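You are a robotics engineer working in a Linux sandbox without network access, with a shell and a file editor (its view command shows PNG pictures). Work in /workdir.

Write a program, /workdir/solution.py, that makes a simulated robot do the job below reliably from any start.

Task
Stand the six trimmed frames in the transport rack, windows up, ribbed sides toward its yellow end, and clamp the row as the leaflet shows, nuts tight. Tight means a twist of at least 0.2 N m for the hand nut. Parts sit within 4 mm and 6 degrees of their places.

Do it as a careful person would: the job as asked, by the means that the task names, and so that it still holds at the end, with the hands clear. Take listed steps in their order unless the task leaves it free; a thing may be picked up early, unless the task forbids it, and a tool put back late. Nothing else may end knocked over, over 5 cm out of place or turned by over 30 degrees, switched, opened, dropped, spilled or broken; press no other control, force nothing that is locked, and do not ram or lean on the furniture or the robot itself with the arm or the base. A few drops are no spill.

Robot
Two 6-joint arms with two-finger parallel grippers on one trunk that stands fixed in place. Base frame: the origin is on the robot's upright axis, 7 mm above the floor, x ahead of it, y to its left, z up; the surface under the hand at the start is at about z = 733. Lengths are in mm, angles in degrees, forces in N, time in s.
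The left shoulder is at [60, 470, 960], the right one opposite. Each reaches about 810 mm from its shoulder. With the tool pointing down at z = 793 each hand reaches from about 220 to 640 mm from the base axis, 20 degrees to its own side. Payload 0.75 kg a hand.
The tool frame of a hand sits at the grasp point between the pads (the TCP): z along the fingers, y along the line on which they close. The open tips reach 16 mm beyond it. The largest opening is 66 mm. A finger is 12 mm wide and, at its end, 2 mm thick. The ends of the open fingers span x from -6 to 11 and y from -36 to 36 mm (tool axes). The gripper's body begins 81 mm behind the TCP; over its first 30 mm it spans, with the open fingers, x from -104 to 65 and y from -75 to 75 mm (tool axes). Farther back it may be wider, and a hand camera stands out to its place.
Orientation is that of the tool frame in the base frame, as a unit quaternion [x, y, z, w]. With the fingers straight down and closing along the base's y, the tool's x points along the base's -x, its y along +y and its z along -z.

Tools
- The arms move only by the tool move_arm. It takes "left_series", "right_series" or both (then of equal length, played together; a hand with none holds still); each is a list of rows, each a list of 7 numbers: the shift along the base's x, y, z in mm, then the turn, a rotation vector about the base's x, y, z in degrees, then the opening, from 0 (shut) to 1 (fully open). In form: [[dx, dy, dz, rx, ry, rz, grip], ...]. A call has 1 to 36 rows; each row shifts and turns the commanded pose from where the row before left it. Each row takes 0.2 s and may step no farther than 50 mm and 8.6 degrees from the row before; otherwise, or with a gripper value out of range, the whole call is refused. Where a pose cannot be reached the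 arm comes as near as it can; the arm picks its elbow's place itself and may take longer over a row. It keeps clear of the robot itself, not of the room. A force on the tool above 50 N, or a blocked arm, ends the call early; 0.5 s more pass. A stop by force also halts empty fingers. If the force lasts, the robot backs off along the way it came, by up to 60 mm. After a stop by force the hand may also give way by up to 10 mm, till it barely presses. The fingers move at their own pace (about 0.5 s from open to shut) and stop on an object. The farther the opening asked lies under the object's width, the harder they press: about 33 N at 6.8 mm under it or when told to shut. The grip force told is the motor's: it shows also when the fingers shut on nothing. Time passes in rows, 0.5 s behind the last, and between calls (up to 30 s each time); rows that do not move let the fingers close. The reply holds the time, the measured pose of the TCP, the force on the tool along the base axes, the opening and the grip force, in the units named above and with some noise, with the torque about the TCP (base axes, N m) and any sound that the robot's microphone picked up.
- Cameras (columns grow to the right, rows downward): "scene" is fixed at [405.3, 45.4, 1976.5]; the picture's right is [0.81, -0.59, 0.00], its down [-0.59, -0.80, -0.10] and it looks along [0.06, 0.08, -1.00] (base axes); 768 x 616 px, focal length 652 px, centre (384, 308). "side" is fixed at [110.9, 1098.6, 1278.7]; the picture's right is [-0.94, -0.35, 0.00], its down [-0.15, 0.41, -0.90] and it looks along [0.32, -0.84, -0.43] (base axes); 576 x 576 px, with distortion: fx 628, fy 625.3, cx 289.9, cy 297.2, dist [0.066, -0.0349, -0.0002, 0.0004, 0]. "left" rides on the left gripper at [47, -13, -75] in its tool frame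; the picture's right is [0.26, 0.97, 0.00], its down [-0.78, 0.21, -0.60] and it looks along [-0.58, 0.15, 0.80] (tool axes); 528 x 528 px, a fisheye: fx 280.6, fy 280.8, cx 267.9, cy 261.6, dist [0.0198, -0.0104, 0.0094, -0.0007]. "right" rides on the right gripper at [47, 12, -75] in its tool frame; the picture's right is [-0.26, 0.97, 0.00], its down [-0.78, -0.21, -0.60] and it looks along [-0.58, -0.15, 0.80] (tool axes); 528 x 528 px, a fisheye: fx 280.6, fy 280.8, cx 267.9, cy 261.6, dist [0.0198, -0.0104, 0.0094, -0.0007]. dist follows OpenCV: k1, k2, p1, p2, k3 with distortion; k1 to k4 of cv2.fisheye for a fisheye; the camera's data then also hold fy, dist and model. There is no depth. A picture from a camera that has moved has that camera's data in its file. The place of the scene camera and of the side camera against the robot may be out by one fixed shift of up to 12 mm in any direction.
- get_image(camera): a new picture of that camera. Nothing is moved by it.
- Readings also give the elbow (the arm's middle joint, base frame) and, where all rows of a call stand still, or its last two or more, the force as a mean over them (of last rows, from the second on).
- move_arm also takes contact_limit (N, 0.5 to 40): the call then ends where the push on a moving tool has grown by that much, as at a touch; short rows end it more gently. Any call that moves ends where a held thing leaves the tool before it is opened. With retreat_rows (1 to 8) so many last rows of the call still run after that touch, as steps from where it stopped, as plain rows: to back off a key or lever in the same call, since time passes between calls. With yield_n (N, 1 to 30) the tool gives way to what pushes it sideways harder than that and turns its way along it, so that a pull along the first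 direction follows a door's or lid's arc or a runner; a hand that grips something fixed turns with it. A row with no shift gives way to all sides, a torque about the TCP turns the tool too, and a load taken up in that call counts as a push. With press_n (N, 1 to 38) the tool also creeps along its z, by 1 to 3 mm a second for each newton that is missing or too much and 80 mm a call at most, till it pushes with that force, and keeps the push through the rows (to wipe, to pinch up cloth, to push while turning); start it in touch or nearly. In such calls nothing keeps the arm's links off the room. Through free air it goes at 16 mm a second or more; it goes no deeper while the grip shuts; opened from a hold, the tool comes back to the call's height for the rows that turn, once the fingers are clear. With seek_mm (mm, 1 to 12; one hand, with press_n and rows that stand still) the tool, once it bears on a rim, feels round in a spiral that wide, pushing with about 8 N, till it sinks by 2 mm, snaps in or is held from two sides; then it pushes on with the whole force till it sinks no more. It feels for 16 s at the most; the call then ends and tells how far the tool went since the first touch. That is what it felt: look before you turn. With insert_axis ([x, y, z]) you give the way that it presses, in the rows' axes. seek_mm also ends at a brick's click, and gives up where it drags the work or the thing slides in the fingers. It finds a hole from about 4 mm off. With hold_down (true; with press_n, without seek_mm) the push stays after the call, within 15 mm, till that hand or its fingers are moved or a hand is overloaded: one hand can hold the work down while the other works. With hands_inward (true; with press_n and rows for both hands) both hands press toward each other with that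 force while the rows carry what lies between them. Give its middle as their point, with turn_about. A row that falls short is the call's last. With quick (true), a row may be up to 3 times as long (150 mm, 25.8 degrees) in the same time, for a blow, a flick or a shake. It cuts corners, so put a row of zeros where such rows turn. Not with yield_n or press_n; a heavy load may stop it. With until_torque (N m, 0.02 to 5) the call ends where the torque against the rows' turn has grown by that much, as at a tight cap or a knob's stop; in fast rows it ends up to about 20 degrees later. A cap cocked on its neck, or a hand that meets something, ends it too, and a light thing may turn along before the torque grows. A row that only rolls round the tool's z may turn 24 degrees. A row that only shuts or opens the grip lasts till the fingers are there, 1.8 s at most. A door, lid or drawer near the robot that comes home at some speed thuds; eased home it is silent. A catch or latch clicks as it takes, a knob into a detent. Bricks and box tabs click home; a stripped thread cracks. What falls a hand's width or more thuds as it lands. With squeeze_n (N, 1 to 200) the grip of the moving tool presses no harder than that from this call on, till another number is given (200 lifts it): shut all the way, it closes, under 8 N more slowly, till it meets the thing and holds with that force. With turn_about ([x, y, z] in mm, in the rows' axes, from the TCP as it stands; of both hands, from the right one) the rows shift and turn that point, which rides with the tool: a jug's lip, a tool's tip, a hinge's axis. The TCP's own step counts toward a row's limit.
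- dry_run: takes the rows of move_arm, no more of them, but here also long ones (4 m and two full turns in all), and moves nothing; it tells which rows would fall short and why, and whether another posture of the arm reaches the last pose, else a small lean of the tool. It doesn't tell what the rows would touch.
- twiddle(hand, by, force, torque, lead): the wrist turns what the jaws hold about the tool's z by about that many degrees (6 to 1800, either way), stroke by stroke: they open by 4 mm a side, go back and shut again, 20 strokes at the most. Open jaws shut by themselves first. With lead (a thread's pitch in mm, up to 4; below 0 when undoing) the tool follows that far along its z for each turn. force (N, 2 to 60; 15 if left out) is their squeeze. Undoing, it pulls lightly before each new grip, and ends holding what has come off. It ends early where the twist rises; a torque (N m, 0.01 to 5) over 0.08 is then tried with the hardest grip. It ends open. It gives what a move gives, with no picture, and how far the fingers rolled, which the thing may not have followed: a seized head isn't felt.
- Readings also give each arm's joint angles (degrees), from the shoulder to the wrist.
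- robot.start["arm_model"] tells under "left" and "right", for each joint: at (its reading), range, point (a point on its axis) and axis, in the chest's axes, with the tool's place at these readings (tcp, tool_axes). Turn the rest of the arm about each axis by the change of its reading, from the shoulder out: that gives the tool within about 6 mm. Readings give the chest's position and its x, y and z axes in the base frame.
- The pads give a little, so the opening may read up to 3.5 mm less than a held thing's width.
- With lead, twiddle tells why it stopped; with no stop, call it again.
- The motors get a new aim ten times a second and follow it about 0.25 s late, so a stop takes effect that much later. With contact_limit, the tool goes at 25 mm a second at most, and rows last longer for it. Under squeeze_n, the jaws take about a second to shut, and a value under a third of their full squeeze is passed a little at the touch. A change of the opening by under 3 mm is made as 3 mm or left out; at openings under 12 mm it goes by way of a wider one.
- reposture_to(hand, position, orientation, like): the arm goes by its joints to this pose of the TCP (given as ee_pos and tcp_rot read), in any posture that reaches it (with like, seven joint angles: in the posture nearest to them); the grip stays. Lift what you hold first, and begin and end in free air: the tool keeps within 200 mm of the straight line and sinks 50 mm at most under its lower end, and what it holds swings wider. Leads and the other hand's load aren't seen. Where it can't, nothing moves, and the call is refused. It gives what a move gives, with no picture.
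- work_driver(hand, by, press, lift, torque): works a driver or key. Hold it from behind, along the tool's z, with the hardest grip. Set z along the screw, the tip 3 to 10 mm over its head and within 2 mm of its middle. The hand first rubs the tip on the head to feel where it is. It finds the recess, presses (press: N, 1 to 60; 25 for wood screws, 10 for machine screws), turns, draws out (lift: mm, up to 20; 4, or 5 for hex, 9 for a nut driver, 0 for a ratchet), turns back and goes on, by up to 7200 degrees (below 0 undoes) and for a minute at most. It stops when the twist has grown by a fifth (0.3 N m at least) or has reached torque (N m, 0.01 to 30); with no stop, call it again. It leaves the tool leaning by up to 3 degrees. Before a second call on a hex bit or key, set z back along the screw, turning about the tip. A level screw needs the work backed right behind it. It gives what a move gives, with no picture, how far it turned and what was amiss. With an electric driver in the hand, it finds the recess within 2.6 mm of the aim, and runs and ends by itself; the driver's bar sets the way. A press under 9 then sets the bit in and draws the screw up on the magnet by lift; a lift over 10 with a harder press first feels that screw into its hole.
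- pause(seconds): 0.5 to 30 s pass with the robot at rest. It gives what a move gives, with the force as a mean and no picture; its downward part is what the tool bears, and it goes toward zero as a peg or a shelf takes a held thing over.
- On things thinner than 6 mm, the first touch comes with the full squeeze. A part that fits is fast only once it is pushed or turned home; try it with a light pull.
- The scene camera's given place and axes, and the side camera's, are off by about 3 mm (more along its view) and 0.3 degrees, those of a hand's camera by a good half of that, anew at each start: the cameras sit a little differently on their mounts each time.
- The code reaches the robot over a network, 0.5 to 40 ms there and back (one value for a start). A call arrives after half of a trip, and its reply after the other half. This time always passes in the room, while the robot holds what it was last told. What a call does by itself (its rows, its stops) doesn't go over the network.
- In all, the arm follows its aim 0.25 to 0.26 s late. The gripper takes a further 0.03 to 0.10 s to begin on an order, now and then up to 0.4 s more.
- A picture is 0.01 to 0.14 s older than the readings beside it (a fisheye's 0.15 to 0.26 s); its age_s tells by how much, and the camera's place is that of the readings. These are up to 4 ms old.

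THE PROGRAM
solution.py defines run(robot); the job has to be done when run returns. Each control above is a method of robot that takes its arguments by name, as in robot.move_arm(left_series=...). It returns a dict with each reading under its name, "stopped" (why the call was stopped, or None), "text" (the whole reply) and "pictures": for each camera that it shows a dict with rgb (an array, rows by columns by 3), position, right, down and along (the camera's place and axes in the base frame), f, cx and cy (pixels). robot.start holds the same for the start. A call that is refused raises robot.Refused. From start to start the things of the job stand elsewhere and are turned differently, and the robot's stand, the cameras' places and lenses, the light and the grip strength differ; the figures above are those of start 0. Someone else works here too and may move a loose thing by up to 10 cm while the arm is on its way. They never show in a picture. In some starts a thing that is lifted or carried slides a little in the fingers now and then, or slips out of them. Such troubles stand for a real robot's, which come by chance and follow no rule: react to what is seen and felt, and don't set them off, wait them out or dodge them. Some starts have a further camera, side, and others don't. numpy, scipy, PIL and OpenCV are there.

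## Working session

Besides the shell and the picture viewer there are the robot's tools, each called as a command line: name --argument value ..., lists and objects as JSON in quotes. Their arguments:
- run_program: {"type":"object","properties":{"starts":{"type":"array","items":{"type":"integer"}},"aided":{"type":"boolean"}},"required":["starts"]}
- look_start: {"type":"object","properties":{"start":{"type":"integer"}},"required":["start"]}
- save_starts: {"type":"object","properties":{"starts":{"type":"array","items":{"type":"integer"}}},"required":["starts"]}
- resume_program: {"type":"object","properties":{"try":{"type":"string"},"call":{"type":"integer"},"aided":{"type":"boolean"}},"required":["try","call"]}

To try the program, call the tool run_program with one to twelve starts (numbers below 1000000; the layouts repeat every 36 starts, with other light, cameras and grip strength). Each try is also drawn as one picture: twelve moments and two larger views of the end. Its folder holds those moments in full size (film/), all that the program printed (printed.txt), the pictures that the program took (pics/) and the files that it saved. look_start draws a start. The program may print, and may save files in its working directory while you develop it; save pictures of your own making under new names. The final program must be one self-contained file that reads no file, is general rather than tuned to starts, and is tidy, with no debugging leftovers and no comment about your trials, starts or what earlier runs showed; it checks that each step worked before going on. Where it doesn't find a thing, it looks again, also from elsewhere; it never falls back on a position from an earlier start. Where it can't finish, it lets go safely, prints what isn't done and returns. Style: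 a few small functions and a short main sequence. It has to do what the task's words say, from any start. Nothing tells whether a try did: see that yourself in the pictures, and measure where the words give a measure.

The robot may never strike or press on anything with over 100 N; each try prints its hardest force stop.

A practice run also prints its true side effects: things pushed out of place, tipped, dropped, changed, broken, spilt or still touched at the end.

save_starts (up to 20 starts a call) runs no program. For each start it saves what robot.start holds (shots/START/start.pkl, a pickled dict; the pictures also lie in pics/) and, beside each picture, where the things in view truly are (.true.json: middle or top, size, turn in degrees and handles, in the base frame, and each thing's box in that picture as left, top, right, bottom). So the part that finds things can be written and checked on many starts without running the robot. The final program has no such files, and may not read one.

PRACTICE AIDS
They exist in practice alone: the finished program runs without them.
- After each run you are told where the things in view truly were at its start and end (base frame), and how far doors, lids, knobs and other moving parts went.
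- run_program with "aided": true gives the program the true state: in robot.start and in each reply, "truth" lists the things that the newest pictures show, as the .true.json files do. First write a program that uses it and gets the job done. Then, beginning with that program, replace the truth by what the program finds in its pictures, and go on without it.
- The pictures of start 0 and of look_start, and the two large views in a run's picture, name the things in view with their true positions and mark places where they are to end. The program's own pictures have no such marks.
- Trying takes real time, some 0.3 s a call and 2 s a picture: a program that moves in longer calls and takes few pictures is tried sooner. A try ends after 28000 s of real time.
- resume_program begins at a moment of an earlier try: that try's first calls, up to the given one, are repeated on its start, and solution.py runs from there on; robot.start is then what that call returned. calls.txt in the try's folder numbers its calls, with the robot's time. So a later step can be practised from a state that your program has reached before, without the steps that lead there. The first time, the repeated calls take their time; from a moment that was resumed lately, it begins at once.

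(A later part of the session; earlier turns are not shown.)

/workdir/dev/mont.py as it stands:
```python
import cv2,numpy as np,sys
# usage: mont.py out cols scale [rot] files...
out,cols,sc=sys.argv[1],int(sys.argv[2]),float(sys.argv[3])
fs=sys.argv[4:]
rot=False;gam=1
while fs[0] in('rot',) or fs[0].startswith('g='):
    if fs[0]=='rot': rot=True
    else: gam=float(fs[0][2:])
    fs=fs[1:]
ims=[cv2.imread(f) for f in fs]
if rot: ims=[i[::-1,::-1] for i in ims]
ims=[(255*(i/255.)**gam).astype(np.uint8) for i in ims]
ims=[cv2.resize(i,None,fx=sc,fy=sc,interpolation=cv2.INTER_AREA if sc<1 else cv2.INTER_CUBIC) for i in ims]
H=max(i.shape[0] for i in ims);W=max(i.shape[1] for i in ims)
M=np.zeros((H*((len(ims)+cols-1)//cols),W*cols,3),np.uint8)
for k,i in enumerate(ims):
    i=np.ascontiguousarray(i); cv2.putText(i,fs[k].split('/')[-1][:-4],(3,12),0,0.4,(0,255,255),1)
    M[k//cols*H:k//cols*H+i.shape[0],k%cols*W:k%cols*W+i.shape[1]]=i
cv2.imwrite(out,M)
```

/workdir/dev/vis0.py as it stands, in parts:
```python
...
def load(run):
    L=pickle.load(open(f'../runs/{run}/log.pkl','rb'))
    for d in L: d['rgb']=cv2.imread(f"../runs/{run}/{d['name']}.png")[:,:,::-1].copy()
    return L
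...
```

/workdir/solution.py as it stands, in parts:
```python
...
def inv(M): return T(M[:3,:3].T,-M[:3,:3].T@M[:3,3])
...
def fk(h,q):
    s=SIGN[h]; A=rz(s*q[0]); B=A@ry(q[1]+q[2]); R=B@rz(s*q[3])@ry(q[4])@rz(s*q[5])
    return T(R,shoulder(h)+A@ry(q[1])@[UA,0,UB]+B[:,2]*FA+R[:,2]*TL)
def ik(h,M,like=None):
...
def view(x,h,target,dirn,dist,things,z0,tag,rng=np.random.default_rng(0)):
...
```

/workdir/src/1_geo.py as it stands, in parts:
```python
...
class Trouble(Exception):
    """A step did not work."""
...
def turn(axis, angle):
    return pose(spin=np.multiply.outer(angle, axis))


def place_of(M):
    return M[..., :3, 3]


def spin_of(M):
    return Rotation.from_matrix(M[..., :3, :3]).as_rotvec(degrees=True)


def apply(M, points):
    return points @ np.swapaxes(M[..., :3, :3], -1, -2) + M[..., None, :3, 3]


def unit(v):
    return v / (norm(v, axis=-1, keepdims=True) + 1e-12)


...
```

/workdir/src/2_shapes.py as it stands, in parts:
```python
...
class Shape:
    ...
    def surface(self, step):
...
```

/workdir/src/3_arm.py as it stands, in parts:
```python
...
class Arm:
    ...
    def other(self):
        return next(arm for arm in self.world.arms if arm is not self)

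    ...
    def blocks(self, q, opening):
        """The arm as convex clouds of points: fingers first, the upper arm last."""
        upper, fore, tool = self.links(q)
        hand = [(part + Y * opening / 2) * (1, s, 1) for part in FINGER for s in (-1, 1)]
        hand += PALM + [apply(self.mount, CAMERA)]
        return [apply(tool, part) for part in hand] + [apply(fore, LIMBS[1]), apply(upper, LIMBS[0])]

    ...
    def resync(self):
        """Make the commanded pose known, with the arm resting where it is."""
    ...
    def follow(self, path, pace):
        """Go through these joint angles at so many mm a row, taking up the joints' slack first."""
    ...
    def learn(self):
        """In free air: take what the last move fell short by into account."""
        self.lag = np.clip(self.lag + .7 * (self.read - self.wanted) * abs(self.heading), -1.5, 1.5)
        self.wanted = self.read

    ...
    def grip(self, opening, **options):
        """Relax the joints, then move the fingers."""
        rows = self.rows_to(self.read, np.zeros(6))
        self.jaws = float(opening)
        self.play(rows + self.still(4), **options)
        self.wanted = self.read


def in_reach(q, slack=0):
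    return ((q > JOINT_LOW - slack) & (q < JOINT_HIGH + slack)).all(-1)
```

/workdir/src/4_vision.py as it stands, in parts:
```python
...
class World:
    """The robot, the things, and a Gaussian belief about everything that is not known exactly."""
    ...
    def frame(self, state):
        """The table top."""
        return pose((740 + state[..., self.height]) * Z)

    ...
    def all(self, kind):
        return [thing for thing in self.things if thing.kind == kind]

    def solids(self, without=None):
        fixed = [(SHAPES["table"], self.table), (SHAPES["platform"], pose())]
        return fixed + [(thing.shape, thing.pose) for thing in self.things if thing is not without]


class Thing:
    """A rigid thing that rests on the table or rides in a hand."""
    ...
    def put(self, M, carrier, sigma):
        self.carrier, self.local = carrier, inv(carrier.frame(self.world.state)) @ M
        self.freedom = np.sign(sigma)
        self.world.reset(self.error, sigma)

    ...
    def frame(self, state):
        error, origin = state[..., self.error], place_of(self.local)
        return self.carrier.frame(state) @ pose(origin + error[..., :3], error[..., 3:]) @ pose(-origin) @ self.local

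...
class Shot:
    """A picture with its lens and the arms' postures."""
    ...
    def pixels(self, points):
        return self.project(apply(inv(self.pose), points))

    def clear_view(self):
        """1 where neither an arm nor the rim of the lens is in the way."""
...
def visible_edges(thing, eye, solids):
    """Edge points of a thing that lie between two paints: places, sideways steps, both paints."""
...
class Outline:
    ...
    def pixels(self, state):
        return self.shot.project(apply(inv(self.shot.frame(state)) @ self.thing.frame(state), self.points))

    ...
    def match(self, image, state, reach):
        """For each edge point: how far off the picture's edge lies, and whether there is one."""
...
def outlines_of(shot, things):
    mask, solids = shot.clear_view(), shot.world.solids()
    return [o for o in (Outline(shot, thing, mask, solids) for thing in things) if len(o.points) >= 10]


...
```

```bash
cd /workdir/src; python3 - <<'E'
s=open('4_vision.py').read()
s=s.replace("""        self.freedom = np.sign(sigma)
""","""        self.freedom, self.pivot = np.sign(sigma), place_of(self.local) * (carrier is self.world)
""").replace("""        error, origin = state[..., self.error], place_of(self.local)
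        return self.carrier.frame(state) @ pose(origin + error[..., :3], error[..., 3:]) @ pose(-origin) @ self.local""","""        error = pose(self.pivot + state[..., self.error[:3]], state[..., self.error[3:]]) @ pose(-self.pivot)
        return self.carrier.frame(state) @ error @ self.local""")
open('4_vision.py','w').write(s)
E
cat > 6_paths.py <<'E'
# ---------------------------------------------------------------- free space, paths and views

PARKED = np.array([-45., -20, 100, 0, 90, 0])


class Space:
    """The room that an arm has, as it is believed now."""

    def __init__(self, arm, without=None):
        self.arm, self.solids = arm, arm.world.solids(without or arm.held)
        corners = np.array([apply(M, shape.corners) for shape, M in self.solids])
        self.low, self.high = corners.min(1) - 45, corners.max(1) + 45
        self.other = cKDTree(np.vstack(arm.other.blocks(arm.other.q, arm.other.opening)))
        self.load = apply(inv(arm.tool) @ arm.held.pose, arm.held.points) if arm.held else np.zeros((0, 3))

    def around(self, points):
        """The least distance of these points from all things, 45 mm at most."""
        points, least = points[points[:, 2] < self.high[:, 2].max()], 45
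        inside = ((points > self.low[:, None]) & (points < self.high[:, None])).all(2)
        for (shape, M), near in zip(self.solids, inside):
            if near.any():
                least = min(least, shape.distance((points[near] - place_of(M)) @ M[:3, :3]).min())
        return least

    def clearance(self, q, opening=None):
        points = np.vstack(self.arm.blocks(q, opening or self.arm.opening) + [apply(self.arm.fk(q), self.load)])
        return min(self.around(points), self.other.query(points[::4], distance_upper_bound=80)[0].min() - 35)


def route(arm, goal):
    """Joint angles to pass through on a free way to the goal, found by growing a tree from each end."""
    space, ends = Space(arm), np.array([arm.q, goal])
    tight, places = np.array([space.clearance(q) - 1 for q in ends]), place_of(arm.fk(ends))

    def free(a, b):
        share, length = 0, abs(b - a) @ [11, 11, 8, 5, 6, 3] + 1e-6
        while share < 1:
            q = a + share * (b - a)
            spare = space.clearance(q) - min(18, *(tight + .12 * norm(places - place_of(arm.fk(q)), axis=1)))
            if spare < 0:
                return False
            share += (8 + spare) / length
        return True

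    def shortened(path):
        last = next(k for k in range(len(path) - 1, 0, -1) if k == 1 or free(path[0], path[k]))
        return [path[last]] + (shortened(path[last:]) if last < len(path) - 1 else [])

    if free(*ends):
        return [goal]
    trees = [[ends[0]]], [[goal]]
    for attempt in range(1500):
        mine, theirs = trees[attempt % 2], trees[1 - attempt % 2]
        branch = mine[int(len(mine) * RNG.random() ** .6)]
        M, size = arm.fk(branch[-1]), RNG.uniform(15, 130)
        way = Z * RNG.uniform(0, 2) + (unit(arm.shoulder - place_of(M)) + RNG.normal(size=3)) * RNG.random() ** 2
        q = arm.ik(pose(size * unit(way)) @ M) + RNG.normal(size=6) * size / 8 * (RNG.random() < attempt / 600)
        if in_reach(q, slack=2) and free(q, branch[-1]):
            mine.append(branch + [q])
            partner = min(theirs, key=lambda path: norm(path[-1] - q) * RNG.random() / len(path))
            if free(partner[-1], q):
                path = mine[-1] + partner[::-1]
                return shortened(path[::-1] if attempt % 2 else path)
    raise Trouble(f"the {arm.name} arm finds no free way")


def travel(arm, goal):
    if abs(goal - arm.q).max() > 1:
        for q in route(arm, goal):
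            arm.follow([q], 24 if arm.held else 42)
        arm.learn()


def aimed(arm, eyes, point):
    """Postures, rolled at random, in which the camera sees the point past the fingers from these places."""
    x, y, z = unit(point - eyes).T
    sight = pose(eyes) @ turn(Z, np.degrees(np.arctan2(y, x))) @ turn(Y, np.degrees(np.arccos(z)))
    return arm.ik(sight @ turn(Z, RNG.uniform(0, 360, len(eyes))) @ turn(X, -22) @ inv(arm.mount))


def best_view(arm, thing, point, taken):
    """The worth and posture of a good view of the thing near the point, unlike the sight lines taken."""
    sights = unit(RNG.normal(size=(4000, 3)) + .5 * Z)
    distance = RNG.uniform(150, 480, len(sights))
    eyes = point + sights * distance[:, None]
    postures, likeness = aimed(arm, eyes, point), np.max(abs(sights @ np.transpose([.7 * Z, *taken])), axis=1)
    worth = in_reach(postures) * (sights[:, 2] > .1) * np.sqrt(1 - likeness.clip(.5) ** 2) / distance
    worth /= 1 + norm(postures - arm.q, axis=1) / 600
    space, views = Space(arm), [(0, arm.q)]
    for k in np.argsort(-worth)[:np.count_nonzero(worth)]:
        if len(views) > 12 or worth[k] < max(view[0] for view in views):
            break
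        if space.clearance(postures[k], 66) > 25:
            edges = apply(thing.pose, visible_edges(thing, eyes[k], space.solids)[0])
            alone = visible_edges(thing, eyes[k], [(thing.shape, thing.pose)])[0]
            unhidden = space.other.query(np.linspace(edges, eyes[k], 16), distance_upper_bound=16)[0].min(0) > 15
            views.append((worth[k] * unhidden.sum() / max(1, len(alone)), postures[k]))
    return max(views, key=lambda view: view[0])


def inspect(thing, count, point=None):
    """Look at a thing from several sides with the free hands; returns how well it fits, 0 to 1."""
    world, taken, fits = thing.world, [], []
    point = apply(thing.pose, thing.shape.corners).mean(0) if point is None else point
    for _ in range(count):
        views = [(*best_view(arm, thing, point, taken), arm) for arm in world.arms if not arm.held]
        worth, posture, arm = max(views, key=lambda view: view[0])
        travel(arm, posture)
        if arm.jaws < 66:
            arm.grip(66)
        shot = Shot(world, arm)
        fits.append(absorb(shot, thing).get(thing, 0))
        taken.append(unit(place_of(shot.pose) - point))
    return np.mean(fits)


E
cat > 7_grasps.py <<'E'
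# ---------------------------------------------------------------- grasps and stopovers

def grasps(point, closing, approach, opening, tilts, cost=0, leans=(0,)):
    """Tool poses in a thing's frame, tilted about the closing line, with their openings and costs."""
    base = pose(point, spin_of(np.transpose([np.cross(closing, approach), closing, approach])))
    return [(base @ turn(X, lean) @ turn(Y, tilt) @ turn(Z, roll), opening, cost + (tilt / 70) ** 2 + abs(lean) / 12)
            for tilt, lean, roll in itertools.product(tilts, leans, (0, 180))]


def fitting(kind, *families):
    """Those grasps in which the open hand is clear of the thing itself."""
    def clear(M, opening):
        hand = [(part + Y * opening / 2) * (1, s, 1) for part in FINGER for s in (-1, 1)]
        body = np.vstack(PALM + [apply(mount, CAMERA) for mount in MOUNTS.values()])
        return min(SHAPES[kind].distance(apply(M, np.vstack(hand))).min(), SHAPES[kind].distance(apply(M, body)).min() - 4) > 1.5
    return [np.array(column) for column in zip(*[g for family in families for g in family if clear(*g[:2])])]


SWEEP = range(-60, 61, 10)
GRASPS = {
    "frame": fitting("frame", *[grasps((x, 70, -10), Z, -Y, 30, SWEEP, abs(x) / 40) for x in (-60, -35, 0, 25, 62)],
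                     *[grasps((x, 68, -s * 9 - 10), Y, s * Z, 32, SWEEP, 1 + abs(x) / 60) for x in (-35, 0, 25) for s in (-1, 1)]),
    "pad": fitting("pad", grasps((0, 0, 40), X, -Z, 36, SWEEP), grasps((0, 88, 35), X, -Y, 28, range(-70, 11, 10)),
                   grasps((0, 88, 35), X, -Y, 28, range(20, 71, 10))),
    "tube": fitting("tube", *[grasps(z * Z, Y, -Z, 40, range(0, 91, 10), (70 - z) / 100) for z in (70, 40, 0)]),
    "bar": fitting("bar", *[grasps((x, 0, 10), Y, -Z, 48, SWEEP, abs(x) / 25, (-24, 0, 24)) for x in range(-60, 61, 20)]),
    "nut": fitting("nut", grasps(10.5 * Z, Y, -Z, 48, range(0, 46, 5))),
}
ROUND = turn(Z, np.arange(0, 360, 15))
SYMMETRIES = {"frame": pose()[None], "pad": pose(spin=180 * np.array([0 * X, X, Y, Z])), "bar": turn(Z, [0, 180]),
              "tube": np.vstack([ROUND, ROUND @ turn(X, 180)]), "nut": ROUND}
BACK_OFF = pose(-45 * Z)


def strain(q):
    """The cost of a posture: a stretched arm is less exact."""
    return np.where(in_reach(q), 12 / (q[..., 2] - 22).clip(1) + (q[..., 3] / 200) ** 2 + (q[..., 5] / 190) ** 6, np.inf)


class Stop:
    """A pose of a thing, and what it costs each arm to take or leave it there with each grasp."""

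    def __init__(self, thing, M, rise):
        self.pose, self.rise, self.kind = M, rise, thing.kind
        self.tools = M @ SYMMETRIES[thing.kind] @ GRASPS[thing.kind][0][:, None]
        needed = np.array([self.tools, self.tools @ BACK_OFF, pose(rise * Z) @ self.tools])
        self.cost = np.array([strain(arm.ik(needed)).max(0) for arm in thing.world.arms])
        self.cost += GRASPS[thing.kind][2][:, None] / 2 + 1
        self.checked = set()

    def tool(self, hand, grasp):
        return self.tools[grasp, self.cost[hand, grasp].argmin()]

    def check(self, space, hand, grasp):
        """Add the cost of a narrow place to this choice; False if that was done before."""
        choice, tool = (hand, grasp, self.cost[hand, grasp].argmin()), self.tool(hand, grasp)
        if choice in self.checked:
            return False
        self.checked.add(choice)
        room = 45
        for back in (0, 20, 45):
            if room > 0:
                q = space.arm.ik(tool @ pose(-back * Z))
                body = np.vstack(space.arm.blocks(q, GRASPS[self.kind][1][grasp])[4:])
                room = min(room, space.clearance(q, GRASPS[self.kind][1][grasp]) + 2, space.around(body) - 4)
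        self.cost[choice] += 4 / (room + 1) if room > 0 else np.inf
        return True


def resting(kind, way):
    """The pose of a thing that rests on the table's origin, turned this way."""
    return pose(-apply(way, SHAPES[kind].corners)[:, 2].min() * Z) @ way


def stopovers(thing, space, count):
    """Poses in which the thing stands upright on free table, amid the places where things were found."""
    world, upright = thing.world, resting(thing.kind, turn(X, 90 * (thing.kind == "frame")))
    places = RNG.uniform((200, -550, 0), (700, 600, 0), (20 * count, 3))
    poses = world.table @ pose(places) @ turn(Z, RNG.uniform(0, 360, len(places))) @ upright
    poses = poses[(world.area.find_simplex(apply(poses, thing.shape.corners)[..., :2]) >= 0).all(1)]
    return itertools.islice((M for M in poses if space.around(apply(M, thing.points)) > 22), count)


def cheapest_legs(cost):
    """The cheapest one to three legs (from, to, hold) from stop 0 to stop 1, given cost[stop, hold]."""
    spent, trails, best = np.where(np.arange(len(cost)), np.inf, 0), [[]] * len(cost), (np.inf, None)
    for _ in range(3):
        taken = spent[:, None] + cost
        source, left = taken.argmin(0), taken.min(0) + cost
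        trails = [trails[source[hold]] + [(source[hold], stop, hold)] for stop, hold in enumerate(left.argmin(1))]
        spent = left.min(1)
        if spent[1] < best[0]:
            best = spent[1], trails[1]
    return best[1]


def next_leg(thing, seat):
    """The next carry toward the seat: arm, grasp in the thing's frame, opening, and where to."""
    arms = thing.world.arms
    spaces, above_table = [Space(arm, thing) for arm in arms], Space(arms[0], thing)
    above_table.high[0] = -np.inf
    for space in spaces:
        space.other = cKDTree(np.vstack(space.arm.other.blocks(PARKED, 66)))
    stops = [Stop(thing, thing.pose, 45), Stop(thing, seat.pose, seat.depth + 20)]
    stops += [Stop(thing, M, 45) for M in stopovers(thing, above_table, 250)]
    cost = np.array([stop.cost.min(2) for stop in stops])
    while legs := cheapest_legs(cost.reshape(len(stops), -1)):
        ends = sorted((stop, *divmod(hold, cost.shape[2])) for *pair, hold in legs for stop in pair)
        fresh = next((end for end in ends if stops[end[0]].check(spaces[end[1]], *end[1:])), None)
        if fresh is None:
            goal, (hand, grasp) = stops[legs[0][1]], divmod(legs[0][2], cost.shape[2])
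            hold = inv(thing.pose) @ stops[0].tool(hand, grasp)
            end = goal.tool(hand, grasp) @ inv(hold)
            target = Seat(seat.base, end, seat.depth) if goal is stops[1] else Seat(thing.world, end, 0)
            return arms[hand], hold, GRASPS[thing.kind][1][grasp], target
        cost[fresh] = stops[fresh[0]].cost[fresh[1:]].min()
    raise Trouble(f"there is no way to take the {thing.kind} to its place")


class Seat:
    """A pose on the rack or the table, entered from above over some depth."""

    def __init__(self, base, M, depth):
        self.world, self.base, self.depth = getattr(base, "world", base), base, depth
        self.local = inv(base.frame(self.world.state)) @ M

    @property
    def pose(self):
        return self.base.frame(self.world.state) @ self.local


def seats_of(rack):
    """The leaflet's steps in their order: the kind of part and its seat."""
    ribs_to_yellow, bar_z = turn(Z, 90) @ turn(X, 90), FLOOR + 158
    steps = [("frame", pose((x, 0, FLOOR + 75)) @ ribs_to_yellow, WALLS - FLOOR) for x in range(-105, 106, 42)]
    steps += [("pad", pose((x, 0, FLOOR + 45)), WALLS - FLOOR) for x in (-138.5, 138.5)]
    steps += [("tube", pose((x, 0, FLOOR + 78)), STUD_TOP - FLOOR) for x in (-STUD_X, STUD_X)]
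    steps += [("bar", pose(bar_z * Z), STUD_TOP - bar_z)]
    steps += [("nut", pose((x, 0, STUD_TOP + 6)), 2) for x in (-STUD_X, STUD_X)]
    return [(kind, Seat(rack, rack.pose @ M, depth)) for kind, M, depth in steps]


E
cat > 5_find.py <<'E'
def survey(world, rack):
    """Pictures from high above the table, first toward the rack so that they calibrate the arms."""
    shots = []
    for arm in world.arms:
        middle = place_of(rack.pose)
        for x, y, lead in ((330, 150, 1), (520, 220, 1), (400, 60, 1), (330, 300, .3), (500, 330, 0), (560, 420, .2),
                           (340, 480, 0), (500, 520, 0), (430, 620, .3)):
            eye = np.array([x, -arm.side * y, middle[2] + 400])
            point = middle + (1 - lead) * (eye - middle) * (.5, 1, 0)
            postures = aimed(arm, eye + RNG.normal(size=(300, 3)) * 10, point)
            lowest = lambda q: np.vstack(arm.blocks(q, 66)[:-1])[:, 2].min() - middle[2]
            high = (q for q in postures[in_reach(postures)] if min(map(lowest, np.linspace(arm.q, q, 12)[1:])) > 290)
            for q in itertools.islice(high, 1):
                arm.follow([q], 42)
                arm.learn()
                shots.append(Shot(world, arm))
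                absorb(shots[-1], rack)
        arm.follow([PARKED], 42)
    return shots


E
cat > hook.py <<'E'
import pickle, time, os, traceback
np.set_printoptions(suppress=True,precision=2,linewidth=200)
NAMES={'transport rack':('rack',(0,0,-95)),'trimmed frame':('frame',(7,0,0)),'foam pad':('pad',(0,0,0)),'spacer tube':('tube',(0,0,0)),'hold-down bar':('bar',(0,0,0)),'hand nut':('nut',(0,0,0)),'peg board':('board',(0,0,-20)),'leaflet':('leaflet',(0,-28,0))}
class Dev: n=0; calls=0; truth=[]; all={}; t0=time.time(); time=0; rt=0; reply=None; f=None; save=True
def log(*a):
    if Dev.f is None: Dev.f=open('log.txt','w')
    print('[%d %.0fs %.0f/%.0f]'%(Dev.calls,Dev.time,Dev.rt,time.time()-Dev.t0),*a,file=Dev.f,flush=True)
def true_pose(t):
    k,o=NAMES[t['name']]; M=pose(t['centre'])@turn(Z,t.get('yaw',0))@turn(X,t.get('tilt',0))@pose(o)
    return k,(M@turn(X,63) if k=='leaflet' else M)
class Proxy:
    def __init__(s,r): s.r=r; s.start=r.start; s.Refused=r.Refused; s.see(r.start)
    def see(s,r):
        if r.get('truth') and r.get('pictures'):
            Dev.truth=[t for t in r['truth'] if t['name'] in NAMES and abs(t['centre'][1])<750]
            for t in Dev.truth: Dev.all[t['name'],tuple(t['centre'])]=t
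    def __getattr__(s,n):
        f=getattr(s.r,n)
        def g(**k):
            t=time.time(); r=f(**k); Dev.rt+=time.time()-t; Dev.calls+=1; Dev.time=r.get('time',Dev.time); s.see(r)
            if n!='get_image': Dev.reply=r
            extra={k:v for k,v in r.items() if not k.startswith(('left','right','chest')) and k not in('time','text','pictures','truth') and v}
            if extra: log('REPLY',extra)
            return r
        return g
def terr(thing):
    c=[(norm(place_of(M-thing.pose)),i,M,t) for i,t in enumerate(Dev.truth) for k,M in [true_pose(t)] if k==thing.kind]
    if not c or min(c)[0]>60: return None
    _,_,M,t=min(c); return np.r_[place_of(thing.pose@inv(pose(NAMES[t['name']][1])))-t['centre'],spin_of(thing.pose@inv(M))].round(1)
def draw(shot,name,arms=False):
    im=cv2.resize((255*(shot.rgb[:,:,::-1]/255)**.7).astype(np.uint8),None,fx=2,fy=2,interpolation=cv2.INTER_CUBIC)
    for o in outlines_of(shot,shot.world.things):
        miss,found=o.match(cv2.GaussianBlur(shot.rgb,(0,0),.7),shot.world.state,4)
        for p,ok in zip(o.pixels(shot.world.state),found&(abs(miss)<1.3)):
            x,y=np.round((p+.5)*2-1).astype(int); im[y:y+2,x:x+2]=(0,255,255) if ok else (0,0,255)
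    m=cv2.resize(shot.clear_view(),None,fx=2,fy=2); im[cv2.morphologyEx(m,cv2.MORPH_GRADIENT,np.ones((2,2)))>0]=(255,0,255)
    cv2.imwrite(name+'.jpg',im,[1,88])
_absorb=absorb
def absorb(shot,*focus):
    before=[t.pose for t in focus]; fits=_absorb(shot,*focus); Dev.n+=1; name='v%03d'%Dev.n
    if Dev.save: draw(shot,name)
    log(name,shot.arm.name if shot.arm else 'scene',' '.join('%s%s%d'%('*'*(t in focus),t.kind[:2],min(9,10*f)) for t,f in fits.items()),*[x for t,b in zip(focus,before) for x in('d%d moved %.1f %.1f'%(norm(place_of(shot.pose-t.pose)),*gap(b,t.pose)),'err',terr(t))])
    return fits
def checkpoint(world,tag=''):
    r=world.robot; world.robot=None; pickle.dump(dump(world),open('ck%d.pkl'%Dev.calls,'wb')); world.robot=r; log('checkpoint',tag)
import io
class Pk(pickle.Pickler):
    def persistent_id(s,o): return o.__name__ if isinstance(o,type) and globals().get(o.__name__) is o and o.__module__==__name__ else None
class Un(pickle.Unpickler):
    def persistent_load(s,n): return globals()[n]
def dump(o): b=io.BytesIO(); Pk(b).dump(o); return b.getvalue()
def undump(f): return Un(io.BytesIO(pickle.load(open(f,'rb')))).load()
E
cat > exp.py <<'E'
def run(robot):
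  try:
    robot=Proxy(robot); world=World(robot); log(os.getcwd(),os.path.exists('/workdir/runs'),os.cpu_count())
    for arm in world.arms: arm.resync(); arm.follow([arm.ik(pose(Z*(1100-arm.tool[2,3]))@arm.tool),PARKED],42); arm.learn()
    shot=Shot(world); T=[true_pose(t) for t in Dev.all.values()]; K=[M for k,M in T if k=='rack'][0]; world.state[world.height]=K[2,3]-740
    rack=Thing(world,'rack',K,[5,5,0,0,0,2]); absorb(shot,rack)
    shots=[shot]+survey(world,rack)
    for t in Dev.all.values():
        k,M=true_pose(t)
        if k!='rack': Thing(world,k,pose(Z*(rack.pose-K)[2,3])@M,[3,3,0,0,0,2])
    for s in shots: absorb(s)
    Dev.truth=list(Dev.all.values())
    for t in world.things: log(t.kind,terr(t))
    log(world.state[:37]); log(np.sqrt(np.diag(world.cov))[:37])
    world.area=Delaunay(np.vstack([apply(t.pose,t.shape.corners)[:,:2] for t in world.things]))
    for k in('rack','frame','nut','bar'):
        inspect(world.all(k)[0],2)
    for arm in world.arms: travel(arm,PARKED)
    log(world.state[:37]); log(np.sqrt(np.diag(world.cov))[:37])
    checkpoint(world)
    L,R=world.arms; p=np.array([350,0,1060.])
    for yaw in(0,-90,90):
        travel(L,L.ik(pose(p)@turn(Z,yaw-50)@turn(Y,180)))
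        qs=aimed(R,np.tile(p+[-170,-140,110],(200,1)),p+Z*70); qs=qs[in_reach(qs)]; q=qs[norm(qs-R.q,axis=1).argmin()]; log(Space(R).clearance(q)); travel(R,q); log(R.q-q)
        s=Shot(world,R); im=cv2.resize((255*(s.rgb[:,:,::-1]/255)**.6).astype(np.uint8),None,fx=2,fy=2,interpolation=cv2.INTER_CUBIC)
        for u in s.pixels(np.vstack(L.blocks(L.q,66))): cv2.circle(im,(int(u[0]*2),int(u[1]*2)),0,(0,0,255),1)
        cv2.imwrite('hand%d.png'%yaw,im)
  except Exception: log(traceback.format_exc()); print(traceback.format_exc()[-800:])
E
cat > ../mk.sh <<'E'
#!/bin/bash
cd /workdir/src; cat [1-9]_*.py "$@" > ../solution.py; python3 -m py_compile ../solution.py; rm -rf ../__pycache__
E
chmod +x ../mk.sh; ../mk.sh hook.py exp.py; cd ..; time python3 -c "
import solution as s
print({k:len(v[0]) for k,v in s.GRASPS.items()},sum(map(len,s.FINGER)),sum(map(len,s.PALM)),sum(map(len,s.LIMBS)),{k:len(v.surface(9)) for k,v in s.SHAPES.items()})"
```

```text
{'frame': 185, 'pad': 50, 'tube': 54, 'bar': 338, 'nut': 20} 298 490 340 {'rack': 3984, 'frame': 1380, 'pad': 628, 'tube': 236, 'bar': 706, 'nut': 78, 'board': 334, 'leaflet': 3264, 'table': 35820, 'platform': 23600}
real	0m0.752s
user	0m0.887s
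sys	0m0.035s
```

run_program --starts '[9]' --aided true

```text
start 9: the program ran to its end; ended at 270 s after 86 calls; force stops 0; side effects: none; picture: runs/009_start9/film.png
truly, at the start (base frame, mm): transport rack middle [487.0, 42.0, 840.0], turned -81.0 degrees; trimmed frame middle [422.0, 261.0, 820.0], turned 12.0 degrees; trimmed frame middle [493.0, 387.0, 820.0], turned -169.0 degrees; trimmed frame middle [406.0, 431.0, 820.0], turned 11.0 degrees; trimmed frame middle [468.0, 539.0, 820.0], turned -148.0 degrees; trimmed frame middle [401.0, -287.0, 763.0], turned -76.0 degrees; trimmed frame middle [683.0, -267.0, 763.0], turned 179.0 degrees; foam pad middle [304.0, 118.0, 790.0], turned 14.0 degrees; spacer tube middle [230.0, 462.0, 833.0], turned -92.0 degrees; foam pad middle [362.0, -74.0, 790.0], turned 6.0 degrees; spacer tube middle [228.0, 402.0, 833.0], turned -92.0 degrees; hold-down bar middle [271.0, 16.0, 753.0], turned -80.0 degrees; hand nut middle [222.0, 283.0, 753.0], turned 9.0 degrees; hand nut middle [330.0, 343.0, 753.0], turned -173.0 degrees; peg board middle [229.0, 432.0, 765.0], turned -92.0 degrees
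truly, at the end (base frame, mm): transport rack middle [487.0, 42.0, 840.0], turned -81.0 degrees; trimmed frame middle [422.0, 261.0, 820.0], turned 12.0 degrees; trimmed frame middle [493.0, 387.0, 820.0], turned -169.0 degrees; trimmed frame middle [406.0, 431.0, 820.0], turned 11.0 degrees; trimmed frame middle [468.0, 539.0, 820.0], turned -148.0 degrees; trimmed frame middle [401.0, -287.0, 763.0], turned -76.0 degrees; trimmed frame middle [683.0, -267.0, 763.0], turned 179.0 degrees; foam pad middle [304.0, 118.0, 790.0], turned 14.0 degrees; spacer tube middle [230.0, 462.0, 833.0], turned -92.0 degrees; foam pad middle [362.0, -74.0, 790.0], turned 6.0 degrees; spacer tube middle [228.0, 402.0, 833.0], turned -92.0 degrees; hold-down bar middle [271.0, 16.0, 753.0], turned -80.0 degrees; hand nut middle [222.0, 283.0, 753.0], turned 9.0 degrees; hand nut middle [330.0, 343.0, 753.0], turned -173.0 degrees
```

```bash
cd /workdir; cat runs/009_start9/log.txt
```

```text
[0 0s 0/0] /workdir/runs/009_start9 True 2
[5 15s 9/9] v001 scene *ra9 d1210 moved 3.3 0.0 err [ 0.5  2.1  2.5 -0.   0.  -0. ]
[7 21s 13/14] v002 left *ra8 d454 moved 2.1 0.1 err [ 1.2  1.2  0.8 -0.   0.  -0.1]
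[9 27s 17/18] v003 left *ra9 d457 moved 1.2 0.0 err [ 0.2  1.4  0.3 -0.   0.  -0. ]
[12 38s 23/24] v004 left  d409 moved 0.0 0.0 err [ 0.2  1.4  0.3 -0.   0.  -0. ]
[14 42s 26/27] v005 left *ra7 d514 moved 1.1 0.0 err [ 0.8  0.8 -0.4 -0.   0.   0. ]
[17 51s 31/32] v006 left  d493 moved 0.0 0.0 err [ 0.8  0.8 -0.4 -0.   0.   0. ]
[19 53s 33/34] v007 left  d578 moved 0.0 0.0 err [ 0.8  0.8 -0.4 -0.   0.   0. ]
[21 58s 35/37] v008 left *ra4 d618 moved 0.7 0.0 err [ 0.2  0.6 -0.6 -0.   0.   0. ]
[23 61s 37/39] v009 left  d628 moved 0.0 0.0 err [ 0.2  0.6 -0.6 -0.   0.   0. ]
[25 64s 39/41] v010 left  d708 moved 0.0 0.0 err [ 0.2  0.6 -0.6 -0.   0.   0. ]
[28 77s 46/48] v011 right  d460 moved 0.0 0.0 err [ 0.2  0.6 -0.6 -0.   0.   0. ]
[30 84s 49/52] v012 right *ra8 d480 moved 2.5 0.2 err [ 1.8  2.3  0.2 -0.   0.   0.3]
[32 88s 52/55] v013 right *ra9 d429 moved 3.6 0.0 err [ 0.6  2.8  3.5 -0.   0.   0.3]
[34 92s 54/57] v014 right *ra8 d558 moved 0.8 0.0 err [ 1.   2.9  2.8 -0.   0.   0.3]
[36 99s 58/61] v015 right *ra8 d547 moved 1.2 0.1 err [ 1.7  3.   1.8 -0.   0.   0.4]
[39 111s 63/67] v016 right *ra8 d612 moved 0.3 0.0 err [ 1.7  3.1  2.2 -0.   0.   0.4]
[41 116s 66/69] v017 right *ra7 d674 moved 1.0 0.1 err [ 2.2  3.1  1.4 -0.  -0.   0.5]
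[43 121s 68/72] v018 right *ra7 d688 moved 1.1 0.0 err [ 2.9  3.6  0.6 -0.  -0.   0.5]
[46 133s 74/78] v019 right *ra8 d776 moved 0.2 0.0 err [ 2.9  3.6  0.4 -0.  -0.   0.5]
[47 140s 77/81] v020 scene ra9 fr9 fr9 fr9 fr7 fr7 fr9 pa9 tu9 pa9 tu9 ba9 nu9 nu9 bo9 le6
[47 140s 77/82] v021 left 
[47 140s 77/82] v022 left 
[47 140s 77/82] v023 left 
[47 140s 77/82] v024 left 
[47 140s 77/83] v025 left 
[47 140s 77/83] v026 left 
[47 140s 77/83] v027 left 
[47 140s 77/83] v028 left ba9
[47 140s 77/84] v029 left ra8 fr9 fr8 fr8 fr9 fr7 fr9 tu9 pa5 tu9 nu7 bo9 le8
[47 140s 77/84] v030 right ra9 fr8 fr9 fr8 fr7 fr9 pa9 tu9 pa9 tu9 ba9 nu7 nu6 bo9 le9
[47 140s 77/85] v031 right ra9 fr9 fr9 fr9 fr8 fr8 fr7 pa9 tu9 pa9 tu8 ba6 nu6 bo9 le8
[47 140s 77/85] v032 right ra9 fr9 fr7 fr9 pa9 pa9 ba9 le9
[47 140s 77/86] v033 right ra8 fr8 fr9 fr9 fr9 pa9 pa9 ba9 nu5 le8
[47 140s 77/86] v034 right ra8 fr6 fr8 pa9 pa9 ba8
[47 140s 77/87] v035 right ra9 fr7 fr8 pa9 pa9 ba9 le9
[47 140s 77/87] v036 right ra6 fr7 fr9 pa9
[47 140s 77/88] v037 right ra3 fr9 fr8
[47 140s 77/88] v038 right ra8 fr9 fr7 fr7 fr9 fr8 fr9 le9
[47 140s 77/88] rack [ 3.4  2.2  1.6 -0.   0.   0.4]
[47 140s 77/88] frame [ 2.1  2.6  1.6  0.  -0.   0.1]
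[47 140s 77/88] frame [ 1.5  1.9  1.6 -0.   0.   0.6]
[47 140s 77/88] frame [ 2.   2.5  1.6  0.  -0.   0. ]
[47 140s 77/88] frame [ 2.   2.3  1.6  0.  -0.  -0.2]
[47 140s 77/88] frame [ 2.6  0.9  1.6 -0.  -0.   0.4]
[47 140s 77/88] frame [ 4.2  2.1  1.6 -0.   0.  -0.2]
[47 140s 77/88] pad [ 1.7  1.6  1.6  0.  -0.  -0.2]
[47 140s 77/88] tube [ 0.4  1.4  1.6  0.   0.  -0.2]
[47 140s 77/88] pad [ 3.2  1.9  1.6 -0.   0.   0.2]
[47 140s 77/88] tube [ 0.6  1.2  1.6  0.  -0.  -0. ]
[47 140s 77/88] bar [ 1.5  0.9  1.6  0.   0.  -0.2]
[47 140s 77/88] nut [ 1.7  1.2  1.6  0.   0.  -0. ]
[47 140s 77/88] nut [ 2.4  2.   1.6 -0.  -0.   0.2]
[47 140s 77/88] board [-0.1  1.4  1.6 -0.  -0.   0.7]
[47 140s 77/88] leaflet [-10.8  -3.6  26.5  -0.    0.    0.1]
[47 140s 77/88] [ 6.55 -0.74  1.88  1.31  0.04 -0.2  -0.3   0.29 -0.15 -0.19  0.05 -0.03  0.06 -0.58  0.28 -0.31  0.67 -0.54  2.54  1.14  1.34 -3.9   0.04  0.18  0.1  -0.58  0.33 -0.65  2.06 -0.31  0.49 -0.31  3.28
  1.64 -0.19  0.1   0.08]
[47 140s 77/88] [0.82 1.77 1.75 1.06 0.1  0.09 0.09 0.27 0.28 0.29 0.05 0.04 0.05 0.11 0.14 0.21 0.09 0.17 0.24 0.58 0.75 0.88 0.07 0.13 0.16 0.06 0.1  0.13 0.04 0.09 0.21 0.3  0.38 0.58 0.04 0.12 0.16]
[49 155s 83/95] v039 left  d235 moved 0.0 0.0 err [ 3.4  2.2  1.6 -0.   0.   0.4]
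[51 161s 86/99] v040 left  d239 moved 0.0 0.0 err [ 3.4  2.2  1.6 -0.   0.   0.4]
[54 167s 89/103] v041 left  d210 moved 0.0 0.0 err [ 2.1  2.6  1.6  0.  -0.   0.1]
[58 175s 93/109] v042 left  d217 moved 0.0 0.0 err [ 2.1  2.6  1.6  0.  -0.   0.1]
[61 184s 98/115] v043 left  d188 moved 0.0 0.0 err [ 1.7  1.2  1.6  0.   0.  -0. ]
[65 195s 103/121] v044 left  d164 moved 0.0 0.0 err [ 1.7  1.2  1.6  0.   0.  -0. ]
[68 205s 108/127] v045 right fr8 pa8 pa8 *ba5 d151 moved 1.7 0.1 err [-0.2  0.8  1.6  0.   0.  -0.3]
[72 218s 116/136] v046 right ra6 fr9 fr7 pa8 pa9 tu9 *ba8 nu4 bo9 d194 moved 0.7 0.1 err [ 0.2  1.1  1.1  0.   0.  -0.4]
[76 237s 123/144] [ 6.15 -1.    1.83  1.46  0.05 -0.2  -0.22  0.14  0.68 -0.42 -0.22 -0.03  0.05 -0.55  0.33 -0.31  0.68 -0.58  2.48  1.1   1.24 -3.93  0.03  0.19  0.11 -0.58  0.21 -0.41  2.06 -0.4   0.57  0.14  3.66
  1.64 -0.15  0.08  0.07]
[76 237s 123/144] [0.6  1.76 1.74 0.9  0.1  0.09 0.09 0.27 0.26 0.27 0.06 0.05 0.07 0.11 0.14 0.21 0.09 0.16 0.23 0.58 0.73 0.86 0.07 0.13 0.16 0.05 0.09 0.09 0.03 0.05 0.2  0.26 0.34 0.41 0.03 0.12 0.16]
[76 237s 123/144] checkpoint 
[77 244s 126/147] 14.824155217234953
[79 254s 130/151] [ 0.03 -0.2   0.31 -0.18 -0.17  0.22]
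[82 261s 134/155] -21.15125455496131
[82 261s 134/155] [-0.12 -0.32  0.4   0.04 -0.43  0.68]
[85 270s 139/160] 20.903015785132546
[85 270s 139/160] [-0.05 -0.26  0.36 -0.06 -0.31  0.46]
```

```bash
cd /workdir; python3 dev/mont.py dev/m.png 3 0.6 runs/009_start9/hand*.png runs/009_start9/v0{30,45,46}.jpg
```

```text
(no output)
```

View /workdir/dev/m.png

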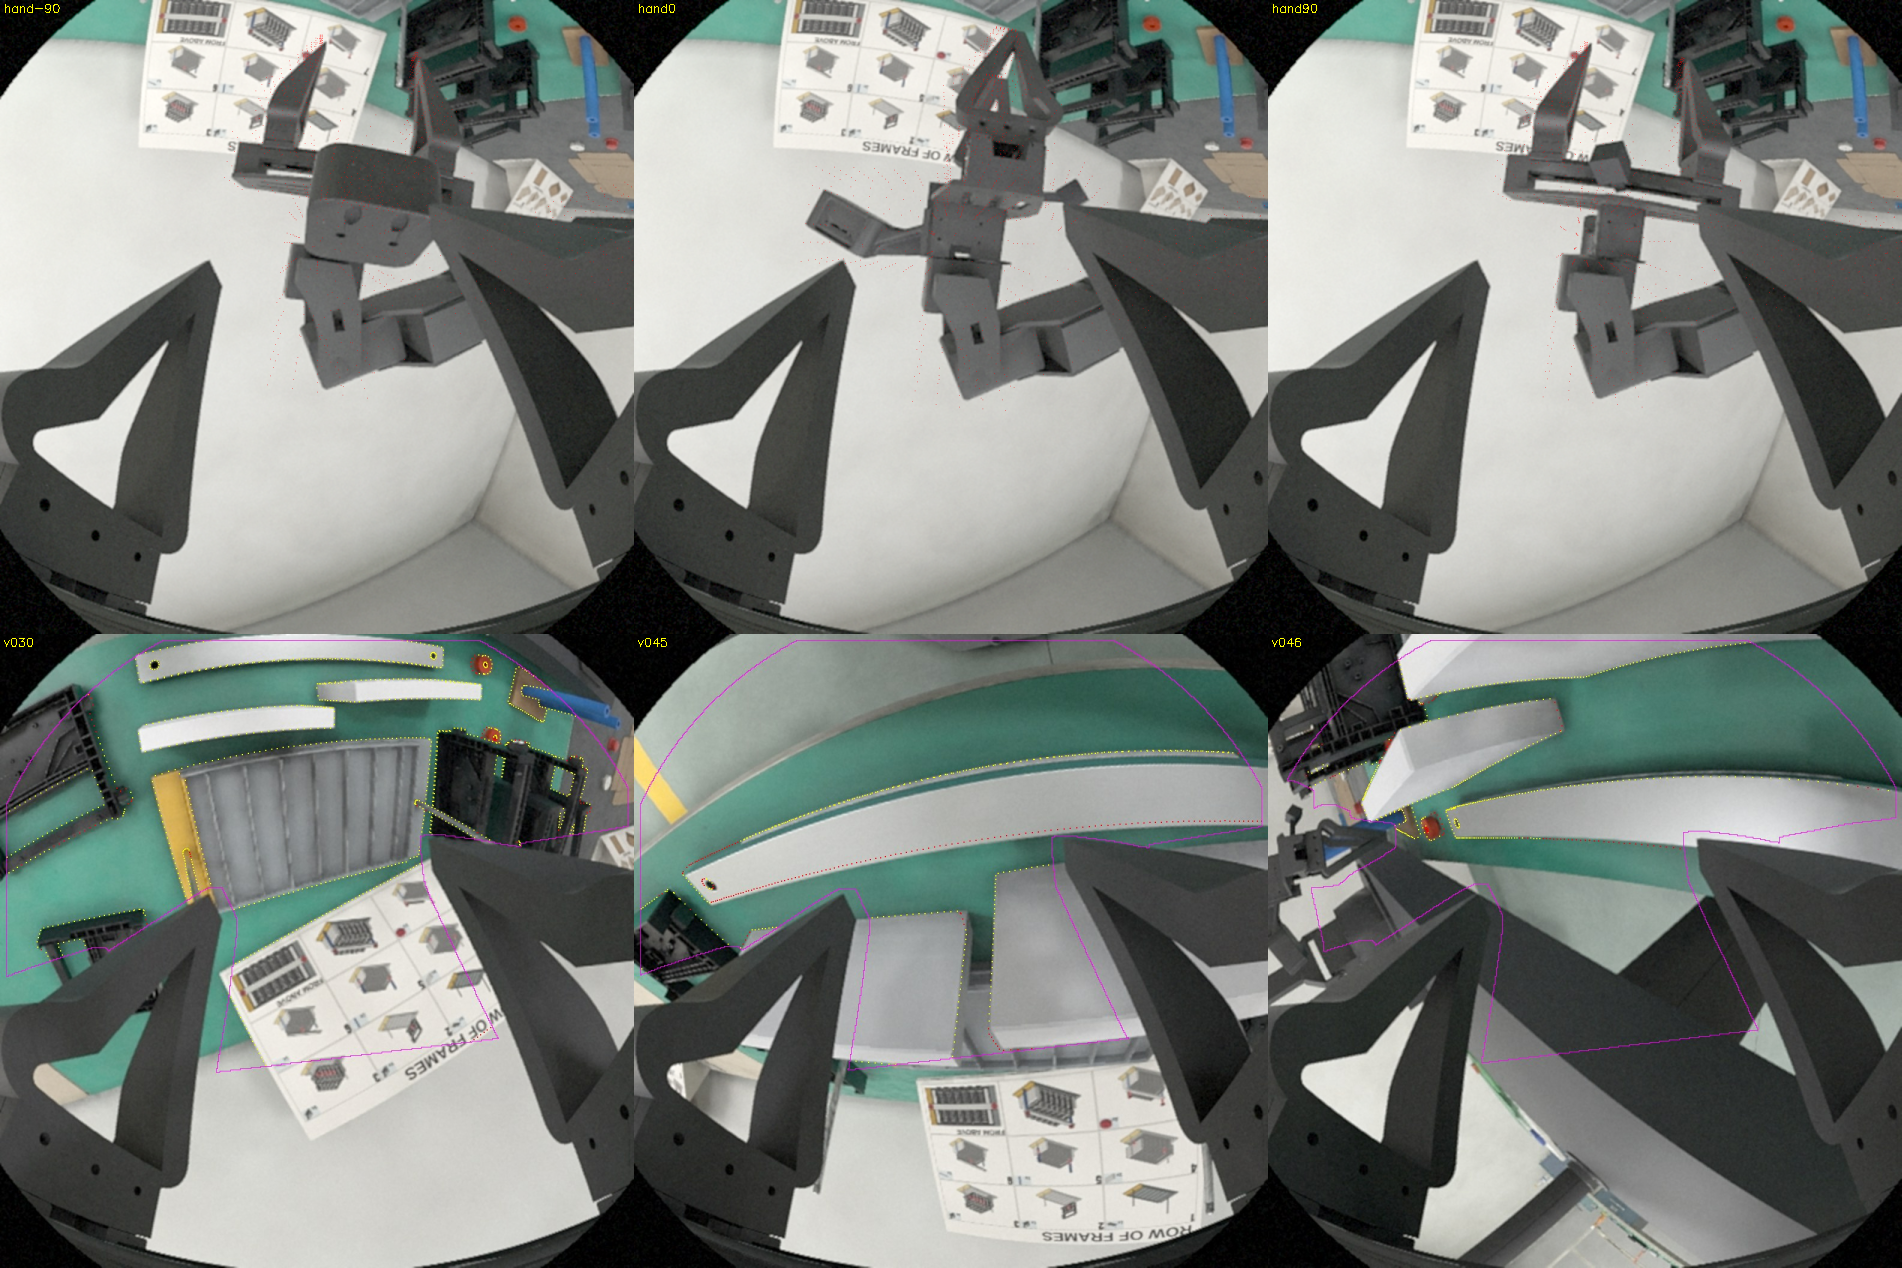

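```bash
cd /workdir; python3 - <<'E'
import cv2,numpy as np
def c(f,x,y,w,h,s): 
    i=cv2.imread(f)[y:y+h,x:x+w]; return cv2.resize(i,None,fx=s,fy=s,interpolation=cv2.INTER_CUBIC)
r='runs/009_start9/'
cv2.imwrite('dev/m.png',np.vstack([np.hstack([c(r+'hand0.png',270,30,500,440,1.6),c(r+'hand90.png',330,30,500,440,1.6)]),np.hstack([c(r+'v045.jpg',40,200,500,300,1.6),c('shots/2/pics/000_side.png',350,300,160,96,5)])]))
E
```

```text
(no output)
```

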